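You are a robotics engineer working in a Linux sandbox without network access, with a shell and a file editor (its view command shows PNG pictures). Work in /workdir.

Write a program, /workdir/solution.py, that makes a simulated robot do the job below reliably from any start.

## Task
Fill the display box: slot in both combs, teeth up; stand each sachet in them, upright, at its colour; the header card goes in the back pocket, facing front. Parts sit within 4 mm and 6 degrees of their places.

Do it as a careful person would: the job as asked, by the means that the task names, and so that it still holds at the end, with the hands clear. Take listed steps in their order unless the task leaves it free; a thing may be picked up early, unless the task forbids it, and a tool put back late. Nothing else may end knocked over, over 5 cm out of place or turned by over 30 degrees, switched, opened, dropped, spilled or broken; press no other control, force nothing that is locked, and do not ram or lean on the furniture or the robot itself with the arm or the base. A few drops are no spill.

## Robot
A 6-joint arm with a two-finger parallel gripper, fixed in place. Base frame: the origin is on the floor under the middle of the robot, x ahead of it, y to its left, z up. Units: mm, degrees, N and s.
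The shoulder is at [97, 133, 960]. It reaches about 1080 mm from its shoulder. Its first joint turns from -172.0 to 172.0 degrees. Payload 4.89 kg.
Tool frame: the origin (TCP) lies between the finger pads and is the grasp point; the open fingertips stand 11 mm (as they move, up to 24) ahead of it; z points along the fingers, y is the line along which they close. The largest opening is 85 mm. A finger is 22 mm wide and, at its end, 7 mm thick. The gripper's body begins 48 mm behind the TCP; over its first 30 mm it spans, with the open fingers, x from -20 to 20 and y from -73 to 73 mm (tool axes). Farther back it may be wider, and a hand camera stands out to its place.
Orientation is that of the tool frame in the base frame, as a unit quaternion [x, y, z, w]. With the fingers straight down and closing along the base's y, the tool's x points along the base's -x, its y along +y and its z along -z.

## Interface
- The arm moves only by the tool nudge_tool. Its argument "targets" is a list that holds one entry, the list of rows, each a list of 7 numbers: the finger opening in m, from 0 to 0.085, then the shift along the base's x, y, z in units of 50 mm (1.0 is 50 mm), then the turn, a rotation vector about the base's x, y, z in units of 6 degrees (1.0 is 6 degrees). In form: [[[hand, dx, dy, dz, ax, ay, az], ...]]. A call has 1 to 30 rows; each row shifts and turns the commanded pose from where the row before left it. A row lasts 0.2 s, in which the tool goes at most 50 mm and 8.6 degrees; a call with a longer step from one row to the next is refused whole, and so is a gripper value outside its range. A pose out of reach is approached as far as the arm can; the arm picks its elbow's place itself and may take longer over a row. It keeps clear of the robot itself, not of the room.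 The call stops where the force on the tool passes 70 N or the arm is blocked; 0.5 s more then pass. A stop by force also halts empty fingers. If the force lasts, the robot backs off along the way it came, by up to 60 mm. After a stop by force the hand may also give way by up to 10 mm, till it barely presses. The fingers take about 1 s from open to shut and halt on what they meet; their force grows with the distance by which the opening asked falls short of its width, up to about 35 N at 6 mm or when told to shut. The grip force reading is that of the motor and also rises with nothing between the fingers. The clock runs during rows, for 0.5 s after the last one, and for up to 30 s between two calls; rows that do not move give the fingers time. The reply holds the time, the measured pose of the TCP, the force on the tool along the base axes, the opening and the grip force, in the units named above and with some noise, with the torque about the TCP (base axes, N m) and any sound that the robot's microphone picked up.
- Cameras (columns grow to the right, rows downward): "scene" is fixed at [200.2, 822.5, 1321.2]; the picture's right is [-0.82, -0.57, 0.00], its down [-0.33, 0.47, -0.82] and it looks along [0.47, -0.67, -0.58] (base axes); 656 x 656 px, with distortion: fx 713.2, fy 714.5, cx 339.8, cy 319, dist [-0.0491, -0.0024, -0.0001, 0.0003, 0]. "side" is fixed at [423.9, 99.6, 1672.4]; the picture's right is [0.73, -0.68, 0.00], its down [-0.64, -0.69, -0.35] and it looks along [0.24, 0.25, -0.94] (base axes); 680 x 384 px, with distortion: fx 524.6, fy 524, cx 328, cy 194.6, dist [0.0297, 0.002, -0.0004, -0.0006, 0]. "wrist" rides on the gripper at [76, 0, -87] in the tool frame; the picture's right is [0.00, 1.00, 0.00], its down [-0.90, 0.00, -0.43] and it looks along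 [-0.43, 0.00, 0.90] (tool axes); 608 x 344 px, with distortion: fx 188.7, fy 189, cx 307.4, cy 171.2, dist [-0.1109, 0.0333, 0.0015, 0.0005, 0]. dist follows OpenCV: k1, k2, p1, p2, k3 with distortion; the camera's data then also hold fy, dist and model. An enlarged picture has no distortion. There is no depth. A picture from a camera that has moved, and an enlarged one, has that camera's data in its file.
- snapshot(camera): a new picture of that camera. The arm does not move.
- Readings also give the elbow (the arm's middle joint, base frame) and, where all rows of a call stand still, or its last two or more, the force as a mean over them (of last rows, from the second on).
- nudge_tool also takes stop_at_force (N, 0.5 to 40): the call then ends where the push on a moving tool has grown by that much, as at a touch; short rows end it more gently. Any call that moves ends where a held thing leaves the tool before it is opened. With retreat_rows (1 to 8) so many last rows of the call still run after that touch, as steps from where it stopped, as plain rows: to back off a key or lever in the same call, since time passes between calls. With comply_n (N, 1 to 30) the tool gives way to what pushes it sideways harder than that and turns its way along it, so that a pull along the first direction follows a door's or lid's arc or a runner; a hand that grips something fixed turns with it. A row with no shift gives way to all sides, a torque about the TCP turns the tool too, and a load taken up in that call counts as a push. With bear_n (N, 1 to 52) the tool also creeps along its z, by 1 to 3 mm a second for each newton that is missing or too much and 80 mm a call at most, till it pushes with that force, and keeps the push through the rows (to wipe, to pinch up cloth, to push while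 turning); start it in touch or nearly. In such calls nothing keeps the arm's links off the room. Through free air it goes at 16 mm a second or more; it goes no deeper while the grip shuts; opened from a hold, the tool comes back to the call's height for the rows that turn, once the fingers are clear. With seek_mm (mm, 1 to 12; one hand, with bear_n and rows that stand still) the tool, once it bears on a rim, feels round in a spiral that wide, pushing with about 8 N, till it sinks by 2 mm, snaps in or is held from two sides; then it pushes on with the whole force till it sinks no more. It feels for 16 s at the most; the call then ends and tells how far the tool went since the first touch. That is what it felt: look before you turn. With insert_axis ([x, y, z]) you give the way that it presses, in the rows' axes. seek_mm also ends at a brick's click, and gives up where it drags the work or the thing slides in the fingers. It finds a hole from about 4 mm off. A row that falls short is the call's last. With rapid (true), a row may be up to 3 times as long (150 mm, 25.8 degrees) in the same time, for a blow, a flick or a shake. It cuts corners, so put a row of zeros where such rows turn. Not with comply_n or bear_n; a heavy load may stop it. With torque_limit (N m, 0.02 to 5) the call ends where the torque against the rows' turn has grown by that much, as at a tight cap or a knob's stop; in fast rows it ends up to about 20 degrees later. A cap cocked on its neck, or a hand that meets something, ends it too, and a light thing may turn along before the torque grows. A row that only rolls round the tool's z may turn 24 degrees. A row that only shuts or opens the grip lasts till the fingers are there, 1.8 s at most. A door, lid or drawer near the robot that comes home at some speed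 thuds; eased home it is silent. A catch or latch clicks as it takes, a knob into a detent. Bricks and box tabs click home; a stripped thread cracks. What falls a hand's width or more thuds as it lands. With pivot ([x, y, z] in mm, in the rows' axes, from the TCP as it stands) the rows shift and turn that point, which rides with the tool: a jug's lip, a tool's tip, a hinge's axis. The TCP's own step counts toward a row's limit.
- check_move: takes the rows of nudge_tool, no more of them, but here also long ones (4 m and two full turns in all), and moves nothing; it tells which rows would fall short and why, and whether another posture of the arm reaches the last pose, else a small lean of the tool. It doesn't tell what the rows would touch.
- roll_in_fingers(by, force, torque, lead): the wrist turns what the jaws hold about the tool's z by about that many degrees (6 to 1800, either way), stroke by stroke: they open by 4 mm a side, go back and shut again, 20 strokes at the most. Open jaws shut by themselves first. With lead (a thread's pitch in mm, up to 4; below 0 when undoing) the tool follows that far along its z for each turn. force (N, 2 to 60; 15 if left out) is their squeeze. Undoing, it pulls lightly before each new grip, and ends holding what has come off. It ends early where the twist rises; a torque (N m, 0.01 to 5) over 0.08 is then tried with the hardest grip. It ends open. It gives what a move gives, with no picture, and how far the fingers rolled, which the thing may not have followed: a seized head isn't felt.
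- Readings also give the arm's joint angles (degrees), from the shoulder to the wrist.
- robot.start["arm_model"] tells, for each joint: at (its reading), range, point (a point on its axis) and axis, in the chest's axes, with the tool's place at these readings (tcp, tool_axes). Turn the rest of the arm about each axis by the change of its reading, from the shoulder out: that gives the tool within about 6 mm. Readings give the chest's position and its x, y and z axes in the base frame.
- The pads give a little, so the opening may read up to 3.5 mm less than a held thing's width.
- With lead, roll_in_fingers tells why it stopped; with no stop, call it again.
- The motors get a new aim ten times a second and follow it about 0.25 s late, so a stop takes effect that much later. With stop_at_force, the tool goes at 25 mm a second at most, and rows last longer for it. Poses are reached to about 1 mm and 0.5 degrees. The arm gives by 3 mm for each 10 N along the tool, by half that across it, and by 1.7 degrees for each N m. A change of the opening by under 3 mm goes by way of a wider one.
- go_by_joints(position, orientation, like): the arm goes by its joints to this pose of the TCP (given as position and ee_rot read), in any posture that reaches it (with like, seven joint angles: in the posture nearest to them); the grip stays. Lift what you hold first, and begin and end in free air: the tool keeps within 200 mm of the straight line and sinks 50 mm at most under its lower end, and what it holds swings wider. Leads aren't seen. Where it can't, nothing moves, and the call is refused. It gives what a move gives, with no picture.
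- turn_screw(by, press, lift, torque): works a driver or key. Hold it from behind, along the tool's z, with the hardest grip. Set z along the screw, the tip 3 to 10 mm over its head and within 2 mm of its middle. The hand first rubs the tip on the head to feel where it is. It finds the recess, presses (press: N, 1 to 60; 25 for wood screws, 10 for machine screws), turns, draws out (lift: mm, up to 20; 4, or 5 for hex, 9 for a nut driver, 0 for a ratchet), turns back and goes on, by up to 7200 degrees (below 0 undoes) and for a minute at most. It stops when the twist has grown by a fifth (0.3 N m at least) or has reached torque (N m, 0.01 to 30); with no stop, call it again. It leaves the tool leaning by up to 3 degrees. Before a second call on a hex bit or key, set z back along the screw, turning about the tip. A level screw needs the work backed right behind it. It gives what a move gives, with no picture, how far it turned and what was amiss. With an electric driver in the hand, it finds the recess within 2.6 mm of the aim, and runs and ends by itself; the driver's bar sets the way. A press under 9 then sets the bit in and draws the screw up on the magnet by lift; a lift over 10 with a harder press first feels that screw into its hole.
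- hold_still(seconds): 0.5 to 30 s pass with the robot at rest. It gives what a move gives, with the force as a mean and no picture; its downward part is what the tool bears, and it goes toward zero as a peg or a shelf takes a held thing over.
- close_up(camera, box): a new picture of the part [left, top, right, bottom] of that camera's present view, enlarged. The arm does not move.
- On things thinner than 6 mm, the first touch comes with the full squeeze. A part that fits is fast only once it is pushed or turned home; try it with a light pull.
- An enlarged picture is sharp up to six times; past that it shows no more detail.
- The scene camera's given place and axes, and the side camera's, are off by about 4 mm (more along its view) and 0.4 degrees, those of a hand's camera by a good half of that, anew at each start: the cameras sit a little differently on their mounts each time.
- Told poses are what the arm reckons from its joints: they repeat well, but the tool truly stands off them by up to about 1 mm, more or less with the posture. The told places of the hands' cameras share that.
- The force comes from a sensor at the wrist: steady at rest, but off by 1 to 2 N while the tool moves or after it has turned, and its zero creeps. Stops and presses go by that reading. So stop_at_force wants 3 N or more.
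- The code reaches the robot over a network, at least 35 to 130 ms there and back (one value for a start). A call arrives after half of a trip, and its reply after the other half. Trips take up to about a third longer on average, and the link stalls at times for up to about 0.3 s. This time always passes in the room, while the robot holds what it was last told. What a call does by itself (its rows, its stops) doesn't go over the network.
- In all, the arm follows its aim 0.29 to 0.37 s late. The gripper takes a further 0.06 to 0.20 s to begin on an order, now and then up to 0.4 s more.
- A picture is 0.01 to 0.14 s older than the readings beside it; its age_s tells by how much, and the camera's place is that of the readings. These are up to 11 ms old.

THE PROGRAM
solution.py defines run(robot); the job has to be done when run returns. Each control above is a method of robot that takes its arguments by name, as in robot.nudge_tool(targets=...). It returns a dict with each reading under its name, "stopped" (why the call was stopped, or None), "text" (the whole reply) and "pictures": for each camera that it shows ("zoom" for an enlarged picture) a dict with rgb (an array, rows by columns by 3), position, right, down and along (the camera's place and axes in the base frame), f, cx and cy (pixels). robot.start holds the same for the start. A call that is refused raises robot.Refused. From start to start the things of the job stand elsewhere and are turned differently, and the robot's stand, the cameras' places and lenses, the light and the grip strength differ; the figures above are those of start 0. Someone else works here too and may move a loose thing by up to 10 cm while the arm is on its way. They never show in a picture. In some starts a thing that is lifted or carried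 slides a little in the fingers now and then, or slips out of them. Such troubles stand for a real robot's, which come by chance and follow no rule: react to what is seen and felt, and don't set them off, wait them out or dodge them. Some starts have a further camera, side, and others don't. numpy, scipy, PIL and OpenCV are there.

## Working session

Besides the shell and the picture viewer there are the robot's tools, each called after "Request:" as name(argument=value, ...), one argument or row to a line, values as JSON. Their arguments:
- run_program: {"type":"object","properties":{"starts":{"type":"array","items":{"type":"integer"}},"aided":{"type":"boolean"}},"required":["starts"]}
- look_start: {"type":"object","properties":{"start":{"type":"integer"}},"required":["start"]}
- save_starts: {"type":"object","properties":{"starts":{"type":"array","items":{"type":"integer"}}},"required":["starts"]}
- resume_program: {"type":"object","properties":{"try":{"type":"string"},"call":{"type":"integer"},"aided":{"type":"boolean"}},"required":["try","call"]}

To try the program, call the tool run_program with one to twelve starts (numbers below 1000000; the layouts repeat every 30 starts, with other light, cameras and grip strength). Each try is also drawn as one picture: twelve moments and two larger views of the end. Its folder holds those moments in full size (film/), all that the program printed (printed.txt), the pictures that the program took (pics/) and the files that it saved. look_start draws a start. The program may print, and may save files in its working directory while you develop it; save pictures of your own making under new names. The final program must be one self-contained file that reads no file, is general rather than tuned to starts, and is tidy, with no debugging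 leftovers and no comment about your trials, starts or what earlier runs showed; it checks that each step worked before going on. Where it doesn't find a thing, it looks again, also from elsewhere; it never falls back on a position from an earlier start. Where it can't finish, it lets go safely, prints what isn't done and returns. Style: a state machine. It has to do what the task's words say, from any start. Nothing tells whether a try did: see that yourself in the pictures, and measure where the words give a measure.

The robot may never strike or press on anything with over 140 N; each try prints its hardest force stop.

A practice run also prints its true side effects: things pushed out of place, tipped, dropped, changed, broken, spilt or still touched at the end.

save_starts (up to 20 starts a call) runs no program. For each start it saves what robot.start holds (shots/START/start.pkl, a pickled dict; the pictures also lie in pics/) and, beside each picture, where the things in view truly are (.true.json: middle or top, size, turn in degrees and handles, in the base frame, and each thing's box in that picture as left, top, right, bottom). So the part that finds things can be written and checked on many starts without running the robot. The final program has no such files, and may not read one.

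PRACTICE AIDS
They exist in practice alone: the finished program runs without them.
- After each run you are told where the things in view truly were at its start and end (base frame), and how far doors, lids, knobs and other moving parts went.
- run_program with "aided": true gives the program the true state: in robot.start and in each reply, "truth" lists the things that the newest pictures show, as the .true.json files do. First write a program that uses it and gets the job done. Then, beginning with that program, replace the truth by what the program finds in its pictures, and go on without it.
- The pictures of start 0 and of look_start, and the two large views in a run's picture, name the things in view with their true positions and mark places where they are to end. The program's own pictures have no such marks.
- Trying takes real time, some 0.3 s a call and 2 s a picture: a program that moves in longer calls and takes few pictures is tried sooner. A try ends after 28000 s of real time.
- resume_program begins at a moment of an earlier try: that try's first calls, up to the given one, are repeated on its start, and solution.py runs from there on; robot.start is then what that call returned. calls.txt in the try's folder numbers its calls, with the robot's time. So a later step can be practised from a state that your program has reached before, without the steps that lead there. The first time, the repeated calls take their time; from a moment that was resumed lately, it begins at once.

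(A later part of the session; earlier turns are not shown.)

```bash
cd /workdir/dev; cat p1_geometry.py p2_shapes.py p6_arm.py
```

```text
"""Fill the display box with its two combs, the sachets and the header card.

Things are found by colour, then measured by fitting their known shapes to the edges in the
hand camera's pictures. Lengths are in mm and angles in degrees; poses are 4 x 4 matrices.
"""
import itertools
from collections import Counter
from dataclasses import dataclass, replace
from functools import cache, cached_property

import cv2
import numpy as np
from scipy.ndimage import gaussian_filter, gaussian_filter1d, map_coordinates, maximum_filter1d
from scipy.optimize import least_squares
from scipy.spatial.transform import Rotation

# ---------------------------------------------------------------- poses

X, Y, Z = np.eye(3)


def pose(x=0.0, y=0.0, z=0.0, rx=0.0, ry=0.0, rz=0.0):
    """A shift and a turn given as a rotation vector."""
    matrix = np.eye(4)
    matrix[:3, :3] = cv2.Rodrigues(np.radians([rx, ry, rz]))[0]
    matrix[:3, 3] = x, y, z
    return matrix


def twist(matrix):
    """The six numbers from which pose() makes this matrix."""
    return np.r_[matrix[:3, 3], Rotation.from_matrix(matrix[:3, :3]).as_rotvec(degrees=True)]


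def inverse(matrix):
    return np.linalg.inv(matrix)


def transform(matrix, points):
    return np.asarray(points, float) @ matrix[:3, :3].T + matrix[:3, 3]


def shifted(matrix, shift):
    """The pose moved by a vector of the base frame."""
    return pose(*shift) @ matrix


def turned(matrix, pivot, turn):
    """The pose turned about a point by a rotation vector, both of the base frame."""
    return pose(*pivot, *turn) @ pose(*-pivot) @ matrix


def heading(matrix):
    return np.degrees(np.arctan2(matrix[1, 0], matrix[0, 0]))


def wrapped(angle, period=360.0):
    return (angle + period / 2) % period - period / 2


def norm(vector):
    return float(np.linalg.norm(vector))


def grid(xs, ys, zs):
    return np.stack(np.meshgrid(xs, ys, zs, indexing="ij"), axis=-1).reshape(-1, 3).astype(float)


# ---------------------------------------------------------------- shapes of the things
# Each shape has its origin in the middle of its foot, x along its long side and z up.
# The box's y points to its back; the card's print faces -y.

BOX_HALF_X, BOX_HALF_Y, WALL, RIM, BACK_RIM, FLOOR = 107.0, 67.0, 3.0, 45.0, 57.0, 4.0
INNER_Y = (-64.0, 56.0)
MIDDLE_Y = sum(INNER_Y) / 2
GUIDES_Y = (MIDDLE_Y + 30.0, MIDDLE_Y - 30.0)
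POCKET_Y = 61.5
STRIPE, STRIPE_HALF_Y = 63.5, 56.8
PITCH, SLOT, SPINE, SLOTS = 21.4, 6.4, 12.0, 9
COMB_SIZE = (207.0, 4.0, 42.0)
SACHET_SIZE = (115.0, 5.0, 80.0)
CARD_SIZE = (150.0, 3.0, 135.0)
LABEL_HALF, LABEL_FOOT = 43.0, 24.0
RACK_FLOOR, RACK_TOP = 4.0, 28.0
COLOURS = ("green", "yellow", "red")


class Shape:
    """A hull to keep clear of, blocks that hide, and points on the edges that show in a picture."""

    def __init__(self, size, play=0.0):
        self.size = np.array(size, float)
        self.play = play            # how far it may lean out of its believed place
        self.hull = np.array([[self.size * (-0.5, -0.5, 0), self.size * (0.5, 0.5, 1)]])
        self.blocks = np.zeros((0, 2, 3))
        self.points, self.tangents, self.lighter = (np.zeros((0, 3)) for _ in range(3))

    def add_block(self, xs, ys, zs):
        block = np.sort(np.array([xs, ys, zs], float), axis=1).T
        self.blocks = np.concatenate([self.blocks, block[None]])

    def add_edge(self, start, end, lighter=(0, 0, 0), spacing=5.0):
        """lighter points along the face on the edge's lighter side, where that is known."""
        start, end = np.array(start, float), np.array(end, float)
        count = max(1, round(norm(end - start) / spacing))
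        steps = (np.arange(count)[:, None] + 0.5) / count
        self.points = np.r_[self.points, start + steps * (end - start)]
        self.tangents = np.r_[self.tangents, np.tile((end - start) / norm(end - start), (count, 1))]
        self.lighter = np.r_[self.lighter, np.tile(lighter, (count, 1))]

    def add_top(self, xs, ys, z, spacing=5.0):
        """The outline of a light face that looks up."""
        (x0, x1), (y0, y1) = sorted(xs), sorted(ys)
        self.add_edge((x0, y0, z), (x1, y0, z), Y, spacing)
        self.add_edge((x0, y1, z), (x1, y1, z), -Y, spacing)
        self.add_edge((x0, y0, z), (x0, y1, z), X, spacing)
        self.add_edge((x1, y0, z), (x1, y1, z), -X, spacing)

    def skin(self, spacing=10.0):
        """Points on the faces of the blocks."""
        clouds = []
        for low, high in self.blocks:
            points = grid(*(np.linspace(a, b, int((b - a) / spacing) + 2) for a, b in zip(low, high)))
            clouds.append(points[np.any((points == low) | (points == high), axis=1)])
        return np.concatenate(clouds)


def box_shape():
    shape = Shape((2 * BOX_HALF_X, 2 * BOX_HALF_Y, BACK_RIM))
    outer, inner, back = BOX_HALF_X, BOX_HALF_X - WALL, BOX_HALF_Y - WALL
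    shape.add_block((-outer, outer), (-BOX_HALF_Y, INNER_Y[0]), (0, RIM))
    shape.add_block((-outer, outer), (INNER_Y[1], INNER_Y[1] + WALL), (0, RIM))
    shape.add_block((-outer, outer), (back, BOX_HALF_Y), (0, BACK_RIM))
    shape.hull = np.array([[(-outer, -BOX_HALF_Y, 0), (outer, back, RIM)], shape.blocks[-1]])
    shape.add_top((-outer, outer), (back, BOX_HALF_Y), BACK_RIM)
    shape.add_edge((-outer, -BOX_HALF_Y, RIM), (outer, -BOX_HALF_Y, RIM), Y)
    for side in (-1, 1):
        shape.add_block((side * inner, side * outer), (-BOX_HALF_Y, back), (0, RIM))
        shape.add_edge((side * outer, -BOX_HALF_Y, RIM), (side * outer, back, RIM), -side * X, 2.5)
        gaps = [INNER_Y[0], GUIDES_Y[1] - 9, GUIDES_Y[1] + 9, GUIDES_Y[0] - 9, GUIDES_Y[0] + 9, INNER_Y[1]]
        for y0, y1 in zip(gaps[::2], gaps[1::2]):
            shape.add_edge((side * inner, y0, RIM), (side * inner, y1, RIM), side * X, 2.5)
        for guide, way in itertools.product(GUIDES_Y, (-1, 1)):
            rib_x, rib_y = (side * (inner - 8), side * inner), guide + way * 8.5
            shape.add_block(rib_x, (guide + way * 4.0, rib_y), (0, RIM))
            shape.add_edge((rib_x[0], rib_y, RIM), (rib_x[1], rib_y, RIM), -way * Y, 2.5)
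        for x in (side * 0.5 * STRIPE, side * 1.5 * STRIPE):
            shape.add_edge((x, MIDDLE_Y - STRIPE_HALF_Y, FLOOR), (x, MIDDLE_Y + STRIPE_HALF_Y, FLOOR))
        y = MIDDLE_Y + side * STRIPE_HALF_Y
        shape.add_edge((-1.5 * STRIPE, y, FLOOR), (1.5 * STRIPE, y, FLOOR))
    return shape


def comb_shape():
    shape = Shape(COMB_SIZE)
    half_x, half_y, top = shape.size / (2, 2, 1)
    bevel_x, shoulder = 3.0, top - 5.0
    shape.add_block((-half_x, half_x), (-half_y, half_y), (0, SPINE))
    for middle in (np.arange(SLOTS + 1) - SLOTS / 2) * PITCH:
        x0, x1 = np.clip(middle + np.array([-1, 1]) * (PITCH - SLOT) / 2, -half_x, half_x)
        shape.add_block((x0, x1), (-half_y, half_y), (0, shoulder))
        shape.add_block((x0 + bevel_x, x1 - bevel_x), (-half_y, half_y), (0, top))
        shape.add_top((x0 + bevel_x, x1 - bevel_x), (-half_y, half_y), top, 2.5)
        for x, way in ((x0, 1), (x1, -1)):
            shape.add_edge((x, -half_y, shoulder), (x, half_y, shoulder), (way * bevel_x, 0, 5.0), 2.0)
            for y in (-half_y, half_y):
                shape.add_edge((x, y, SPINE), (x, y, shoulder), spacing=12.0)
    for middle in (np.arange(SLOTS) - (SLOTS - 1) / 2) * PITCH:
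        shape.add_top((middle - SLOT / 2, middle + SLOT / 2), (-half_y, half_y), SPINE, 4.0)
    return shape


def sachet_shape(hidden):
    """hidden is how much of it a rack covers."""
    shape = Shape(SACHET_SIZE, play=2.5)
    half_x, _, top = shape.size / (2, 2, 1)
    shape.add_block((1 - half_x, half_x - 1), (-0.2, 0.2), (1, top - 1))
    shape.add_block((-38, 38), (-2, 2), (10, top - 10))
    for half, z in ((half_x, 0.0), (LABEL_HALF, LABEL_FOOT), (half_x, top)):
        if z >= hidden:
            shape.add_edge((-half, 0, z), (half, 0, z), spacing=4.0)
    for side in (-1, 1):
        shape.add_edge((side * half_x, 0, hidden), (side * half_x, 0, top), spacing=4.0)
        for y in (-1.0, 1.0):
            shape.add_edge((side * LABEL_HALF, y, max(hidden, LABEL_FOOT)), (side * LABEL_HALF, y, top), spacing=4.0)
    return shape


def card_shape():
    shape = Shape(CARD_SIZE)
    half_x, half_y, top = shape.size / (2, 2, 1)
    shape.add_block((-half_x, half_x), (-half_y, half_y), (0, top))
    for y in (-half_y, half_y):
        shape.add_edge((-half_x, y, top), (half_x, y, top), spacing=4.0)
        for x in (-half_x, half_x):
            shape.add_edge((x, y, RACK_TOP), (x, y, top), spacing=4.0)
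    return shape


def rack_shape(size):
    """A part's share of its rack, from the floor of its slot up."""
    shape = Shape(size)
    shape.blocks = shape.hull
    return shape


def hand_shape(opening):
    """The gripper in the tool frame: its body, then each finger from the tip back."""
    shape = Shape((40, 146, 100))
    half, rise = opening / 2, 13.0 * (opening / 85.0) ** 2.5
    shape.add_block((-20, 20), (-73, 73), (-100, -48))
    for side in (-1, 1):
        shape.add_block((-11, 11), (side * half, side * (half + 7.5)), (-14 - rise, 24 - rise))
        shape.add_block((-11, 11), (side * half, side * (half + 14)), (-14 - rise, 18 - rise))
        shape.add_block((-18, 18), (side * 0.8 * half, side * (half + 30)), (-35 - rise, -13 - rise))
        shape.add_block((-20, 20), (side * 0.4 * half, side * (0.6 * half + 46)), (-55 - rise, -30 - rise))
    return shape


def wrist_shape():
    """What stands behind the fingers: knuckles, body, camera and the arm's last link."""
    shape = Shape((150, 146, 290))
    shape.add_block((-14, 14), (-33, 33), (-24, -17))
    shape.add_block((-14, 14), (-52, 52), (-40, -26))
    shape.add_block((-20, 20), (-73, 73), (-78, -42))
    shape.add_block((-45, 45), (-45, 45), (-290, -78))
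    shape.add_block((-57, 100), (-20, 20), (-115, -75))
    return shape


BOX, COMB, CARD = box_shape(), comb_shape(), card_shape()
SACHET, LOOSE_SACHET = sachet_shape(RACK_TOP), sachet_shape(0.0)


class Body:
    """A thing and where it is believed to be. It rides along with its holder, if it has one."""

    def __init__(self, name, shape, local, colour=None, holder=None):
        self.name, self.shape, self.colour = name, shape, colour
        self.holder, self.local = holder, local

    @property
    def pose(self):
        return self.local if self.holder is None else self.holder.pose @ self.local

    @pose.setter
    def pose(self, matrix):
        self.local = matrix if self.holder is None else inverse(self.holder.pose) @ matrix

    def attach(self, holder):
        matrix, self.holder = self.pose, holder
        self.pose = matrix

    def corners(self):
        half_x, half_y, height = self.shape.size / (2, 2, 1)
        return transform(self.pose, grid((-half_x, half_x), (-half_y, half_y), (0, height)))

    def distances(self, points):
        """From each of the points to the thing's hull."""
        local = transform(inverse(self.pose), points)
        return np.min([np.linalg.norm(local - np.clip(local, low, high), axis=1) for low, high in self.shape.hull], axis=0)

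    def distance(self, points):
        return self.distances(points).min()


def misplacement(part, target):
    """The distance of the part's middle from where the target pose has it, and the angle between them."""
    middle = pose(z=part.shape.size[2] / 2)
    error = twist(inverse(target @ middle) @ part.pose @ middle)
    return norm(error[:3]), norm(error[3:])
# ---------------------------------------------------------------- the arm

SHOULDER, WRIST_LENGTH, WRIST_OFFSET, WRIST_LINK = np.array([60.0, 0.0, 960.0]), 242.0, 133.0, 100.0
MIN_REACH, MAX_STRETCH, SPARE_STRETCH, MAX_ROLL = 400.0, 806.0, 6.0, 165.0
FINGERTIP, WIDE_GAP, EMPTY_WIDTH = 24.0, 15.0, 0.8
DOWN = pose(ry=180)
WRIST_SKIN = wrist_shape().skin(12.0)


class Mishap(Exception):
    """A step did not go as planned."""


def pointing(yaw, pitch=0.0):
    """Fingers down, the camera looking along yaw; pitch swings the fingers that way too."""
    return pose(rz=yaw) @ pose(ry=-pitch) @ DOWN


def bearing(point):
    return np.degrees(np.arctan2(point[1] - SHOULDER[1], point[0] - SHOULDER[0]))


def tilt_of(tool):
    return np.degrees(np.arccos(np.clip(-tool[2, 2], -1, 1)))


def uphill(tool):
    """The steepest way up along the pads."""
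    way = Z - tool[2, 1] * tool[:3, 1]
    return way / norm(way)


def posture(tool):
    """How far upper arm and forearm stretch for this pose, and the first and last joint's angles."""
    wrist = tool[:3, 3] - WRIST_LENGTH * tool[:3, 2] - SHOULDER
    first = np.arctan2(wrist[1], wrist[0]) - np.arcsin(min(1.0, WRIST_OFFSET / norm(wrist[:2])))
    side = np.array([-np.sin(first), np.cos(first), 0.0])
    link = np.cross(tool[:3, 2], side)
    link /= norm(link)
    last = np.arctan2(link @ tool[:3, 1], -link @ tool[:3, 0])
    return norm(wrist - WRIST_OFFSET * side - WRIST_LINK * link), np.degrees(first), np.degrees(last)


def tilt_and_yaw(tool):
    """The tool's tilt from fingers down, as a rotation vector, and its yaw as the last joint counts it."""
    axis = np.cross(-Z, tool[:3, 2])
    tilt = tilt_of(tool) * axis / max(norm(axis), 1e-9)
    _, first, last = posture(tool)
    return np.r_[tilt[:2], first - last + wrapped(heading(pose(0, 0, 0, *-tilt) @ tool @ DOWN) - first + last)]


def between(start, end, step):
    """Poses on the way from start to end, at most step mm and 7 degrees apart."""
    first, last = (np.r_[tool[:3, 3], tilt_and_yaw(tool)] for tool in (start, end))
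    count = int(max(norm((last - first)[:3]) / step, norm((last - first)[3:]) / 7.0)) + 1
    return [pose(*values[:5]) @ pointing(values[5]) for values in np.linspace(first, last, count + 1)[1:]]


def leaned(tool, pivot, limit, axis=None):
    """The pose, leaned towards the robot about a level axis just enough to be reached, or None.

    The arm's spare stretch is used only at the limit of the lean.
    """
    across = pose(rz=bearing(pivot))[:3, 1]
    axis = -across if axis is None else -np.sign(axis @ across) * axis
    for angle in np.arange(0, limit + 0.01, 0.5):
        candidate = turned(tool, pivot, angle * axis)
        stretch, _, last = posture(candidate)
        if stretch <= MAX_STRETCH + SPARE_STRETCH * (angle == limit):
            return candidate if abs(last) <= MAX_ROLL and norm((candidate[:3, 3] - SHOULDER)[:2]) > MIN_REACH else None
    return None


class Arm:
    """Moves the tool to poses of the base frame, and takes pictures with the hand camera."""

    def __init__(self, robot):
        self.robot, self.reading = robot, robot.start
        self.lens = robot.start["pictures"]["wrist"]
        self.camera = inverse(self.pose) @ View(self.lens).told
        self.mount = np.zeros(6)
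        self.opening = 85.0
        self.aim = self.pose        # the commanded pose, which the measured one scatters round

    @property
    def pose(self):
        matrix = pose(*self.reading["position"])
        matrix[:3, :3] = Rotation.from_quat(self.reading["ee_rot"]).as_matrix()
        return matrix

    @property
    def width(self):
        return self.reading["gripper_width"]

    @property
    def gripping(self):
        return self.width > self.opening + EMPTY_WIDTH

    def move(self, *targets, step=40.0, touch=None, bear=None, rest=0):
        """Go through the poses. With touch (N), stop at a contact and return whether there was one.

        With bear (N), keep pressing along the fingers on the way.
        """
        poses = [self.aim]
        for target in targets:
            poses += between(poses[-1], target, step)
        poses += poses[-1:] * rest
        rows = [[self.opening / 1000, *(b[:3, 3] - a[:3, 3]) / 50, *twist(b @ inverse(a))[3:] / 6]
                for a, b in zip(poses, poses[1:])]
        options = {"stop_at_force": touch} if touch else {"bear_n": bear} if bear else {}
        for first in range(0, len(rows), 30):
            self.reading = self.robot.nudge_tool(targets=[np.array(rows[first:first + 30]).tolist()], **options)
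            self.aim, stopped = self.pose, self.reading["stopped"]
            if touch and stopped and "as much as was asked" in stopped:
                return True
            if stopped:
                raise Mishap(stopped)
        miss = twist(inverse(poses[-1]) @ self.pose)
        if norm(miss[:3]) > 6.0 and not bear:
            raise Mishap("the arm fell short of its aim")
        if norm(miss[:3]) < 2.0:
            self.aim = poses[-1] @ pose(*0.25 * miss)
        return False

    def set_fingers(self, opening):
        self.opening = opening
        self.move(rest=3)

    def look(self, points, border=15.0):
        """An enlarged picture that just holds the points."""
        height, width = self.lens["rgb"].shape[:2]
        local = transform(inverse(self.pose @ self.camera), points)
        rays = np.c_[np.clip(local[:, :2] / np.maximum(local[:, 2:], 10.0), -1.7, 1.7), np.ones(len(local))]
        pixels = cv2.projectPoints(rays, np.zeros(3), np.zeros(3), lens_matrix(self.lens),
                                   np.array(self.lens["dist"], float))[0][:, 0]
        low, high = np.clip([pixels.min(axis=0) - border, pixels.max(axis=0) + border], 0, (width, height))
        half = np.clip(np.max((high - low) / (width, height)), 0.3, 1.0) * np.array([width, height]) / 2
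        middle = np.clip((low + high) / 2, half, (width, height) - half)
        reply = self.robot.close_up(camera="wrist", box=np.round(np.r_[middle - half, middle + half]).astype(int).tolist())
        return View(reply["pictures"]["zoom"], self.mount, Body("hand", hand_shape(self.width), self.pose))


def clearance(tools, points, bodies):
    """The least gap between the bodies and some points of the tool frame, over several poses."""
    cloud = np.concatenate([transform(tool, points) for tool in tools])
    cloud = cloud[cloud[:, 2] < max((body.corners()[:, 2].max() for body in bodies), default=0) + 30]
    return min((body.distance(cloud) for body in bodies if len(cloud)), default=30.0)


def route(start, goal, points, bodies):
    """Waypoints from start to goal that lift the points of the tool frame clear over the bodies.

    They cross at the least height that leaves a wide gap, else as high as the arm can.
    """
    least = min(WIDE_GAP, 0.8 * clearance([start, goal], points, bodies))
    reach, found = max(MAX_STRETCH + 5, posture(start)[0] + 2, posture(goal)[0] + 2), None
    for height in max(start[2, 3], goal[2, 3]) + np.arange(0, 260, 15):
        over = [shifted(tool, (height - tool[2, 3]) * Z) for tool in (start, goal)]
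        over = [tool if height - end[2, 3] < 1 else leaned(tool, tool[:3, 3] - 100 * Z, 30)
                for tool, end in zip(over, (start, goal))]
        if over[0] is None or over[1] is None:
            continue
        way = [start, *over, goal]
        up, across, down = (between(a, b, 10.0) for a, b in zip(way, way[1:]))
        tools = up + across + down
        if max(posture(tool)[0] for tool in tools) < reach and clearance(tools, points, bodies) >= least:
            found = [b for a, b in zip(way, way[1:]) if not np.allclose(a, b)]
            if clearance(across, points, bodies) >= WIDE_GAP:
                break
    if found is None:
        raise Mishap("there is no free way for the hand")
    return found
```

```bash
cd /workdir/dev; cat p9_job.py
```

```text
# ---------------------------------------------------------------- the job

TABLE_HEIGHTS = np.arange(660.0, 781.0, 20.0)
SURVEY_SPOTS = ((-260, -60), (-140, -210), (140, -210), (260, -90),
                (-380, -170), (-200, 20), (0, -120), (360, -190))
SURVEY_STANCES = ((90, 280), (55, 250), (125, 300))
SEEK_SPOTS, SEEK_RADIUS = ((-140, -40), (0, -130), (140, -40), (0, 30)), 160.0
MAX_ATTEMPTS, MAX_SEARCHES, MAX_MISHAPS = 6, 10, 40
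TOUCH_FORCE, FIRST_LIFT, SAFE_HEIGHT = 4.0, 30.0, 200.0
SQUEEZE, SEAM_WIDTH, WIDTH_CHANGE = 8.0, 4.3, 0.25
SEAM_SLIDE, MAX_SLIDE, MAX_PIVOT, EARLY_TOUCH = 20.0, 8.0, 3.0, 2.0
SEARCH_STEPS = (0, 0, 1, -1, 2, -2)
BOX_YIELD, PARTING_LEAN = 0.7, 2.0
SHIFT_LIMIT, ANGLE_LIMIT = 4.0 + 1.5, 6.0 + 2.0     # what the task allows, and the scatter of a measurement


@dataclass
class Handling:
    """How the part at hand is taken to its place, and how far that has got."""
    kind: Kind
    grip: np.ndarray                # the tool's planned pose in the part's frame
    turn: float                     # of the part in its place
    origin: np.ndarray = None       # the part's pose in its rack
    stance: np.ndarray = None       # from that to the pose in which it is stood there after a fall
    grasped: np.ndarray = None      # the part's pose in the tool's frame as the fingers shut
    width: float = None             # between the fingers then
    released: np.ndarray = None     # the tool's pose as it let go in the box
    delivered: bool = False
    box_confirmed: bool = False
    retaken: bool = False
    jams: int = 0
    searches: int = 0


class Job:
    """The state machine. Each state is a method that returns the next state."""

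    def __init__(self, robot):
        self.robot, self.arm = robot, Arm(robot)
        self.box, self.places = None, []
        self.waiting, self.filled = [], {}      # the parts in the racks, and the part in each place
        self.fallen = {}                        # the sachets that lie about, each with its handling
        self.emptied = []                       # the blocks of rack that parts were taken from
        self.place = self.part = self.handling = None
        self.attempts, self.mishaps = Counter(), 0
        self.stances = itertools.cycle(SURVEY_STANCES)

    def run(self):
        state = self.find_box
        while state:
            try:
                state = state()
            except (Mishap, self.robot.Refused) as mishap:
                print(f"{state.__name__}: {mishap}")
                self.mishaps += 1
                if self.mishaps < MAX_MISHAPS:
                    state = self.recover
                else:
                    state = self.give_up if self.mishaps < MAX_MISHAPS + 3 else self.report

    # -- what is known

    @property
    def holding(self):
        return self.part is not None and self.part.holder is self.arm

    @property
    def lost(self):
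        """Whether the part at hand has been lifted and is now neither held nor seen anywhere."""
        lifted = self.handling is not None and self.handling.origin is not None
        return lifted and self.part not in self.bodies

    @property
    def standing(self):
        return [self.box, *self.filled.values(), *self.waiting, *self.fallen] if self.box else []

    @property
    def bodies(self):
        return self.standing + [self.part] * self.holding

    @property
    def kind(self):
        return self.handling.kind

    @property
    def target(self):
        return self.box.pose @ self.place.local @ pose(rz=self.handling.turn)

    @property
    def front(self):
        """The box's frame, turned if need be so that y points away from the robot."""
        away = self.box.pose[:2, 1] @ (self.box.pose[:2, 3] - SHOULDER[:2]) > 0
        return self.box.pose @ pose(rz=0 if away else 180)

    def empty_places(self):
        return [place for place in self.places if place not in self.filled]

    def racks(self):
        return self.emptied + [Body("rack", KINDS[part.shape].rack, upright(part)) for part in self.waiting]

    def free_slots(self):
        others = [body for body in self.bodies if body is not self.part]
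        return [rack.pose for rack in self.emptied
                if rack.shape is KINDS[SACHET].rack and not overlaps(Body("sachet", SACHET, rack.pose), others)]

    def blocked(self, part, heights):
        """Whether a fallen sachet lies over the part, between two heights from its upper edge."""
        length, _, top = part.shape.size
        points = transform(part.pose, grid(np.linspace(-0.5, 0.5, 15) * length, 0, top + np.arange(*heights, 5.0)))
        return any(body.distance(points) < 8 for body in self.fallen)

    def open_places(self):
        """The empty places of the earliest step that can still be worked on."""
        empty = self.empty_places()
        if any(place.shape is COMB for place in empty):
            empty = [place for place in empty if place.shape is not SACHET]
        empty = [place for place in empty if self.attempts[place] < MAX_ATTEMPTS
                 and not self.blocked(place.occupant(self.box), (-place.shape.size[2], 80))]
        return [place for place in empty if place.shape is empty[0].shape]

    def next_place(self):
        """The first open place for which a part stands ready, and those parts; or None."""
        for place in self.open_places():
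            suited = [part for part in self.waiting if place.suits(part) and not self.blocked(part, (-25, 30))]
            if suited:
                return place, suited
        return None

    def sachets_go_first(self):
        """Whether there is still a sachet to be placed while one lies about, which may give that one room."""
        work = self.next_place()
        return work is not None and work[0].shape is SACHET

    def missing(self):
        """How many parts of each sort have not been found, the card first: it would pass for a green sachet."""
        wanted = Counter((place.shape, place.colour) for place in reversed(self.empty_places()))
        return wanted - Counter((part.shape, part.colour) for part in [*self.waiting, *self.fallen])

    # -- moving and looking

    def outline(self):
        """Points, in the tool's frame, on the hand and on what it holds."""
        points = [WRIST_SKIN, hand_shape(self.arm.opening).skin(12.0)]
        if self.holding:
            points.append(transform(self.part.local, self.part.shape.skin(8.0)))
        return np.concatenate(points)

    def travel(self, goal):
        self.arm.move(*route(self.arm.aim, goal, self.outline(), self.standing), rest=1)

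    def rise(self):
        height = max(0.0, self.box.pose[2, 3] + SAFE_HEIGHT - self.arm.pose[2, 3])
        clear = leaned(shifted(self.arm.pose, height * Z), self.arm.pose[:3, 3] - 80 * Z, 15)
        if clear is not None:
            self.arm.move(clear, step=15)

    def look_from(self, tool, pivot, shown):
        """A picture of the points shown from that pose, leaned to be reached and raised to be clear of things."""
        for height in np.arange(0, 100, 20):
            goal = leaned(shifted(tool, height * Z), pivot, 45)
            if goal is not None and clearance([goal], self.outline(), self.standing) > 10:
                self.travel(goal)
                return self.arm.look(shown)
        raise Mishap("the camera cannot get to its place")

    def look_down(self, point, yaw, height, shown, pitch=0.0):
        return self.look_from(pose(*point, rz=yaw) @ pose(ry=-pitch) @ pose(30, 0, height) @ DOWN, point, shown)

    def look_around(self, point, yaw, height, span):
        return self.look_down(point, yaw, height, point + grid((-span, span), (-span, span), (0, 100)))

    def look_beside(self, part, tool, side):
        """A picture of a standing part from just over the grasp, a little to one side of its plane."""
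        step = side * KINDS[part.shape].side_step * part.pose[:3, 1]
        return self.look_from(shifted(tool, step + 60 * Z), tool[:3, 3] - 60 * Z, part.corners())

    def look_facing(self, part, side):
        """A picture of one face of a standing part, with both its ends."""
        foot = upright(part)
        point = transform(foot, (0, side * 0.5 * part.shape.size[2], 0))
        return self.look_down(point, heading(foot) - side * 90, part.shape.size[2] + 100, part.corners())

    def look_into_box(self):
        """Two pictures of all that is in the box, which is searched for if it is not where it was."""
        if not self.search_box(self.look_around(self.box.pose[:3, 3], heading(self.front) + 90, 280, 220)):
            self.search_box(self.look_around(self.box.pose[:3, 3], heading(self.front) + 45, 280, 220))
        return [self.look_down(transform(self.front, (x, -30, 0)), heading(self.front) + 90, 240,
                               self.box.corners() + 40 * Z) for x in (-70, 70)]

    def search_box(self, view):
        """Refit the box in a view that shows it whole; search the view if it is not where it was."""
        believed = self.box.pose
        if measure(self.box, [view], self.bodies, 14.0):
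            return True
        pattern = pattern_of(self.box) + [(colour, weight / SLOTS, transform(place.local, points))
                                          for place, part in self.filled.items() if place.shape is not COMB
                                          for colour, weight, points in pattern_of(part)]
        for _, matrix in candidates(pattern, [view], believed[:3, 3], 160, heading(believed) + np.arange(-60, 61, 3), 3.0, 4):
            self.box.pose = matrix
            if measure(self.box, [view], self.bodies, 14.0):
                return True
        self.box.pose = believed
        return False

    def box_is_there(self):
        return measure(self.box, [self.arm.look(self.box.corners())], self.bodies) or self.handling.box_confirmed

    def confirm(self, place, views):
        """Count the place as filled only if its part is seen in it, in the views or else from close by."""
        part = self.filled.setdefault(place, place.occupant(self.box))

        def sits(views):
            part.local = place.local
            if not measure(part, views, self.bodies):
                return False
            shift, angle = misplacement(part, self.box.pose @ place.local)
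            return shift < SHIFT_LIMIT and angle < ANGLE_LIMIT

        if views and sits(views):
            return True
        for side in np.array([1, -1]) * near_side(part):
            view = self.look_facing(place.occupant(self.box), side)
            measure(self.box, [view], self.bodies, 8.0)
            if sits([view]):
                return True
        del self.filled[place]
        return False

    # -- the part in the hand

    def check_grip(self):
        if not self.arm.gripping or self.arm.width > self.kind.width + 2.0:
            raise Mishap(f"the {self.part.name} is not between the fingers")

    def take_hold(self, over, *way):
        """Go to the first pose, feel the way through the others and shut the fingers."""
        self.travel(over)
        if self.arm.move(*way, step=10, touch=1.5 * TOUCH_FORCE):
            raise Mishap(f"the fingers met something at the {self.part.name}")
        if self.kind.feel:
            self.arm.move(shifted(way[-1], -self.kind.feel * uphill(way[-1])), step=1.2, touch=TOUCH_FORCE)
        self.arm.set_fingers(max(0.0, self.kind.width - SQUEEZE))
        self.check_grip()

    def measure_hold(self):
        """Correct the part's pose in the hand, and return how far it has slid down since the grasp.

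        A comb is seen. A sachet is felt, for it thins towards its seam. The card shows it only at a touch.
        """
        self.check_grip()
        grasped = self.handling.grasped
        if self.part.shape is SACHET and self.arm.width < SEAM_WIDTH:
            self.part.local = grasped @ pose(z=-SEAM_SLIDE)
        if self.part.shape is COMB:
            believed, self.part.local = self.part.local, grasped @ pose(z=-11)
            view = self.arm.look(self.part.corners())
            if fit_edges(self.part, [view], [], [(3, 1.5, 14, 0, 9, 0)], (3, 0.7, 15, 0.1, 4, 0.3)) < 0.45:
                self.part.local = believed
        return -twist(inverse(grasped) @ self.part.local)[2]

    def hold_is_firm(self):
        """Whether the part still lies in the fingers as it was grasped."""
        steady = abs(self.arm.width - self.handling.width) < WIDTH_CHANGE
        return self.measure_hold() < MAX_SLIDE and steady

    def has_pivoted(self):
        """Whether the part has turned in the fingers, as a long one does when only its end touches."""
        before = self.part.local
        self.measure_hold()
        return abs(twist(inverse(before) @ self.part.local)[4]) > MAX_PIVOT

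    def touched_early(self):
        """Whether a touch came with the part believed over the box. It has slid by that much, which is noted."""
        gap = self.part.corners()[:, 2].min() - self.box.corners()[:, 2].max()
        if gap > EARLY_TOUCH:
            self.part.local = self.part.local @ pose(z=-gap)
        return gap > EARLY_TOUCH

    def over_rack(self, height):
        """The tool pose that holds the part so high over the floor of the slot that it came from."""
        stance = np.eye(4) if self.handling.stance is None else self.handling.stance
        tool = holding(self.handling.origin, height, stance @ inverse(self.part.local), AIR_LEAN)
        if tool is None:
            raise Mishap(f"the rack of the {self.part.name} is out of reach")
        return tool

    def way_in(self):
        tools = placing(self.target, inverse(self.part.local), self.part.shape)
        if tools is None:
            raise Mishap(f"the place of the {self.place.name} is out of reach")
        return tools

    def let_go(self):
        """Open the fingers a little and draw them off the part."""
        self.arm.set_fingers(self.kind.release)
        self.part.attach(None)
        self.arm.move(shifted(self.arm.aim, 50 * uphill(self.arm.aim)), step=15)

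    # -- states

    def find_box(self):
        """Look closely wherever the fixed cameras show stripes, then all round."""
        fixed = [View(picture) for name, picture in self.robot.start["pictures"].items() if name != "wrist"]
        height = np.median(TABLE_HEIGHTS)
        spots = [box.pose[:3, 3] for box in box_candidates(fixed, SHOULDER + 400 * X, 750, [height], 8.0, 2)[:3]]
        spots += [pose(*SHOULDER[:2], height, rz=turn)[:3] @ (700, 0, 0, 1) for turn in (0, 35, 70, 0, -35, -70)]
        for spot in spots:
            view = self.look_around(spot, bearing(spot), 320, 400)
            for candidate in box_candidates([view], spot, 330, TABLE_HEIGHTS, 4.0)[:2]:
                self.box = face_box(candidate, [view])
                if self.box:
                    return self.calibrate_camera
        return self.report

    def calibrate_camera(self):
        """See the box from several sides to learn how the hand camera really sits."""
< truncated 22 characters >(200, 230):
            views = []
            for turn, pitch in ((180, 0), (120, 35), (60, 35), (0, 0), (90, 0)):
                views.append(self.look_down(self.box.pose[:3, 3], heading(self.front) + turn, height + pitch / 2,
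                                            self.box.corners(), pitch))
                if not pitch:
                    self.search_box(views[-1])
            box = face_box(self.box, views[-2:])
            if box and calibrate(box, views, least=3) and calibrate(box, views, least=4):
                self.box, self.places = box, places_in(box)
                return self.survey
        raise Mishap("the pictures of the box do not agree")

    def survey(self):
        """Look round the box from ever more spots, and then from other stances, until every part is found."""
        self.arm.opening, self.waiting = 85.0, []
        centre = transform(self.front, (0, -60, RACK_FLOOR))
        for turn, height in itertools.islice(self.stances, len(SURVEY_STANCES)):
            views = []
            for spot in SURVEY_SPOTS:
                views.append(self.look_around(transform(self.front, (*spot, 0)), heading(self.front) + turn, height, 330))
                if len(views) >= 4 and len(views) % 2 == 0:
                    for (shape, colour), wanted in self.missing().items():
                        self.waiting += find_standing(shape, colour, wanted, views, centre, 480, self.bodies)
                    if not self.missing():
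                        return self.choose
        return self.choose

    def choose(self):
        """Take up the first empty place for which there is a part; after a failure, with another part.

        Before the card comes, go back to any sachet that was left lying.
        """
        work, places, self.handling = self.next_place(), self.open_places(), None
        lying = [part for part, handling in self.fallen.items() if handling.searches < MAX_SEARCHES]
        if lying and not self.sachets_go_first():
            self.part, self.handling = lying[0], self.fallen.pop(lying[0])
            return self.seek
        if work is None:
            self.attempts.update(places * MAX_ATTEMPTS)
            return self.choose if places else self.inspect
        self.place, suited = work
        self.part = suited[self.attempts[self.place] % len(suited)]
        self.attempts[self.place] += 1
        return self.approach

    def approach(self):
        """Plan the grip, and measure the part from close by."""
        plan = choose_grip(self.part, self.box.pose @ self.place.local, self.bodies)
        if plan is None:
            raise Mishap(f"no grip on the {self.part.name} reaches its place")
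        self.handling = Handling(KINDS[self.part.shape], *plan)
        self.arm.opening = self.kind.opening
        grasp = upright(self.part) @ self.handling.grip
        nearer = near_side(self.part)
        views = [self.look_facing(self.part, nearer)] if self.part.shape is CARD else []
        for side, enough in ((nearer, SURE_FIT), (-nearer, 0.0)):
            views.append(self.look_beside(self.part, grasp, side))
            if locate(self.part, views, self.bodies) > enough:
                return self.grasp
        raise Mishap(f"the {self.part.name} is not where it was")

    def grasp(self):
        foot, grip = upright(self.part), self.handling.grip
        tools = picking(foot, grip, self.kind)
        if tools is None:
            return self.choose
        self.take_hold(*tools[:2])
        in_plane = twist(grip @ inverse(self.arm.pose) @ foot) * (1, 0, 1, 0, 1, 0)
        self.part.holder, self.part.local = self.arm, inverse(grip) @ pose(*in_plane)
        self.handling.grasped, self.handling.origin, self.handling.width = self.part.local, self.part.pose, self.arm.width
        self.waiting.remove(self.part)
        self.emptied.append(Body("rack", self.kind.rack, self.part.pose))
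        return self.lift

    def lift(self):
        """Draw the part out of its slot; stand it back and take it anew if it does not stay firm in the fingers."""
        for height, step in ((FIRST_LIFT, 10), (self.kind.lifted - RACK_FLOOR, 25)):
            self.arm.move(self.over_rack(height), step=step)
            if not self.hold_is_firm():
                print(f"the {self.part.name} slid in the fingers")
                return self.put_back
        return self.carry

    def carry(self):
        """Bring the part high over its place, and see that the box is still there."""
        self.check_grip()
        self.travel(self.way_in()[0])
        self.handling.delivered = True
        self.measure_hold()
        return self.insert if self.box_is_there() else self.follow_box

    def follow_box(self):
        """Look for the box from higher up, the part still in the hand."""
        believed = self.box.pose
        for turn in (90, 45):
            if self.search_box(self.look_around(believed[:3, 3], heading(self.front) + turn, 280, 220)):
                self.handling.box_confirmed = norm(twist(inverse(believed) @ self.box.pose)) < 2.0
                return self.go_on
        raise Mishap("the box is not to be seen")

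    def go_on(self):
        """After a hitch, bring the part to its place once more if that is still worth trying."""
        self.attempts[self.place] += 1
        in_reach = placing(self.target, inverse(self.part.local), self.part.shape)
        return self.carry if in_reach and self.attempts[self.place] <= MAX_ATTEMPTS else self.put_back

    def insert(self):
        """Line the part up over its slot, feel it through the mouth and lower it until it touches."""
        if self.arm.move(self.way_in()[1], step=10, touch=TOUCH_FORCE, rest=1):
            raise Mishap(f"the {self.part.name} met something over the box")
        if not self.box_is_there():
            return self.follow_box
        if self.handling.jams:
            self.measure_hold()
        aside = SEARCH_STEPS[self.handling.jams] * self.target[:3, :2] @ self.kind.search
        hover, *entry, through, deep = (shifted(tool, aside) for tool in self.way_in()[1:])
        self.arm.move(hover)
        if entry:
            touched = self.arm.move(entry[0], step=1.2, touch=TOUCH_FORCE)
            if touched and self.touched_early():
                print(f"the {self.part.name} slid in the fingers")
                self.arm.move(hover, step=10)
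                return self.put_back
            over = (self.arm.pose[2, 3] - entry[0][2, 3] + 3.0) * Z * touched
            self.arm.move(*(shifted(tool, over) for tool in entry), step=2, touch=2 * TOUCH_FORCE)
        if not (self.arm.move(through, step=1.2, touch=TOUCH_FORCE) or self.has_pivoted()):
            self.arm.move(shifted(deep, -3 * Z), step=3, touch=TOUCH_FORCE)
            self.check_grip()
            return self.release
        print(f"the {self.part.name} caught on the way in")
        self.handling.jams, self.handling.box_confirmed = self.handling.jams + 1, False
        self.arm.move(hover, step=10)
        return self.insert if self.handling.jams < len(SEARCH_STEPS) else self.put_back

    def release(self):
        """Let go. A sachet leans away from the one before it meanwhile, or the finger would tip that over."""
        if self.part.shape is SACHET:
            self.arm.move(turned(self.arm.aim, self.target[:3, 3], PARTING_LEAN * self.box.pose[:3, 1]))
        self.handling.released = self.arm.aim
        self.box.pose = shifted(self.box.pose, BOX_YIELD * self.kind.sway * near_end(self.target) * self.target[:3, 0])
        self.let_go()
        self.filled[self.place] = self.place.occupant(self.box)
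        return self.check

    def check(self):
        """See that the part sits in its place."""
        views = []
        if self.part.shape is not CARD:
            free_side = np.sign(self.part.pose[:3, 1] @ self.box.pose[:3, :3] @ (1, -1, 0))
            views.append(self.look_beside(self.part, self.target @ self.handling.grip, free_side))
            measure(self.box, views, self.bodies)
        if self.confirm(self.place, views):
            return self.choose
        print(f"the {self.place.name} does not sit right")
        return self.seek if self.part.shape is SACHET or self.handling.retaken else self.retake

    def retake(self):
        """Take hold of the part where it was let go, and draw it out of the box for another try."""
        self.handling.retaken, self.arm.opening = True, 2 * self.kind.release
        self.take_hold(shifted(self.handling.released, 50 * uphill(self.handling.released)), self.handling.released)
        self.part.attach(self.arm)
        self.arm.move(*reversed(self.way_in()[1:-1]), step=5)
        return self.carry

    def put_back(self):
        """Stand the part in the rack."""
        self.check_grip()
        seat, over = self.over_rack(0), self.over_rack(FIRST_LIFT)
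        if self.handling.stance is not None or norm(self.arm.aim[:2, 3] - over[:2, 3]) > 4:
            self.travel(self.over_rack(self.kind.lifted - RACK_FLOOR))
            self.arm.move(over, step=10, touch=TOUCH_FORCE)
        for step in (0, 1, -1, 0.3):
            aside = step * self.kind.doubt * self.handling.origin[:3, 1]
            if step:
                self.arm.move(shifted(self.arm.aim, 8 * Z), step=4)
                self.arm.move(shifted(seat, aside + (self.arm.aim - seat)[2, 3] * Z), touch=TOUCH_FORCE)
            self.arm.move(shifted(seat, aside - 6 * Z), step=2, touch=TOUCH_FORCE)
            if self.arm.pose[2, 3] < seat[2, 3] + 8:
                break
        self.let_go()
        self.handling.delivered = False
        return self.seek

    def recover(self):
        """Get clear; then go on with the part in the hand, seek it if it is lost, or look afresh."""
        if not self.places:
            self.box = None
            return self.find_box
        if self.holding and not self.arm.gripping:
            self.part.attach(None)
        if not self.holding and (self.arm.gripping or self.arm.opening == 0):
            self.arm.set_fingers(min(85.0, self.arm.width + 6.0))
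        self.rise()
        if self.holding:
            return self.go_on if self.handling.stance is None else self.put_back
        self.fallen.pop(self.part, None)
        if self.lost and self.handling.searches < MAX_SEARCHES:
            return self.seek
        self.look_into_box()
        return self.survey

    def seek(self):
        """Look round the spot where the part was last known: it may stand in its place or its rack, or lie askew."""
        self.handling.searches += 1
        self.rise()
        self.arm.opening, likeliest = 85.0, self.part.pose
        views = self.look_into_box()
        if self.handling.delivered and self.confirm(self.place, views):
            return self.choose
        for _ in range(2):
            away = (likeliest[:3, 3] - SHOULDER)[:2]
            spot = np.r_[SHOULDER[:2] + away * max(1.0, (MIN_REACH + 200) / norm(away)), self.box.pose[2, 3]]
            shown = spot + grid((-SEEK_RADIUS, SEEK_RADIUS), (-SEEK_RADIUS, SEEK_RADIUS), (0, 100))
            views = [self.look_down(spot + self.front[:3, :2] @ offset, heading(self.front) + 90, 220, shown)
                     for offset in SEEK_SPOTS]
            self.part.pose = self.handling.origin
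            if locate(self.part, views, self.bodies) > FAIR_FIT:
                self.waiting.append(self.part)
                return self.choose
            if self.part.shape is not SACHET:
                break
            likeliest, agreement = find_fallen(self.part.colour, likeliest, views, spot, SEEK_RADIUS,
                                               self.bodies + self.racks())
            self.part.pose = likeliest
            if agreement > FAIR_FIT:
                self.fallen[self.part], self.handling.delivered = self.handling, False
                return self.retrieve if self.handling.searches < MAX_SEARCHES else self.choose
        return self.survey

    def retrieve(self):
        """Take a fallen sachet where the fingers have room, and lift it clear."""
        plan = choose_rescue(self.part, self.free_slots(), self.bodies + self.racks(), self.box.pose[2, 3])
        if plan is None:
            print(f"the fingers have no room at the fallen {self.part.name}")
            return self.choose if self.sachets_go_first() else self.drag
        self.handling.kind, grip, self.handling.origin, self.handling.stance = plan
        self.arm.opening, grasp = self.kind.opening, self.part.pose @ grip
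        self.take_hold(*way_to(grasp))
        del self.fallen[self.part]
        along_pads = twist(inverse(grasp) @ self.arm.pose) * (1, 0, 1, 0, 1, 0)
        self.part.holder, self.part.local = self.arm, inverse(grip @ pose(*along_pads))
        self.arm.move(shifted(self.arm.aim, BACK_OFF * uphill(grasp)), step=8)
        return self.put_back

    def drag(self):
        """Press lightly on a lying sachet and slide it to where the table is bare all round."""
        below = np.r_[(self.part.pose @ TO_MIDDLE)[:2, 3], self.box.pose[2, 3]]
        view = self.look_around(below, heading(self.front) + 90, 240, DRAG_RADIUS)
        plan = choose_drag(self.part, view, self.bodies + self.racks(), below[2])
        if plan is None or lean_of(self.part.pose) < LYING or self.box.distance([below]) == 0:
            self.handling.searches = MAX_SEARCHES
            return self.choose
        (press, shift), self.arm.opening = plan, SHUT.opening
        self.travel(shifted(press, BACK_OFF * Z))
        if not (self.arm.move(shifted(press, 12 * Z), step=8, touch=TOUCH_FORCE)
                or self.arm.move(shifted(press, -15 * Z), step=1.5, touch=TOUCH_FORCE)):
            raise Mishap(f"the fingers did not meet the fallen {self.part.name}")
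        self.arm.move(shifted(self.arm.aim, shift), step=2, bear=TOUCH_FORCE)
        del self.fallen[self.part]
        self.part.pose = shifted(self.part.pose, shift)
        return self.seek

    def inspect(self):
        """Look over all but the combs, which are hidden now; go back to any place that turns out empty."""
        self.arm.opening = 85.0
        views = self.look_into_box()
        for place in [place for place in self.filled if place.shape is not COMB]:
            self.confirm(place, views)
        return self.survey if self.open_places() else self.report

    def give_up(self):
        """Set down what is in the hand, and get clear."""
        if self.holding:
            self.arm.move(shifted(self.arm.aim, (self.box.pose[2, 3] - self.part.pose[2, 3]) * Z), step=3, touch=TOUCH_FORCE)
            self.let_go()
        if self.box:
            self.rise()
        return self.report

    def report(self):
        if not self.places:
            print("Not done: the box was not found.")
        elif self.empty_places():
            print("Not done:", ", ".join(place.name for place in self.empty_places()))
        else:
            print("The display box is filled.")


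def run(robot):
    Job(robot).run()
```

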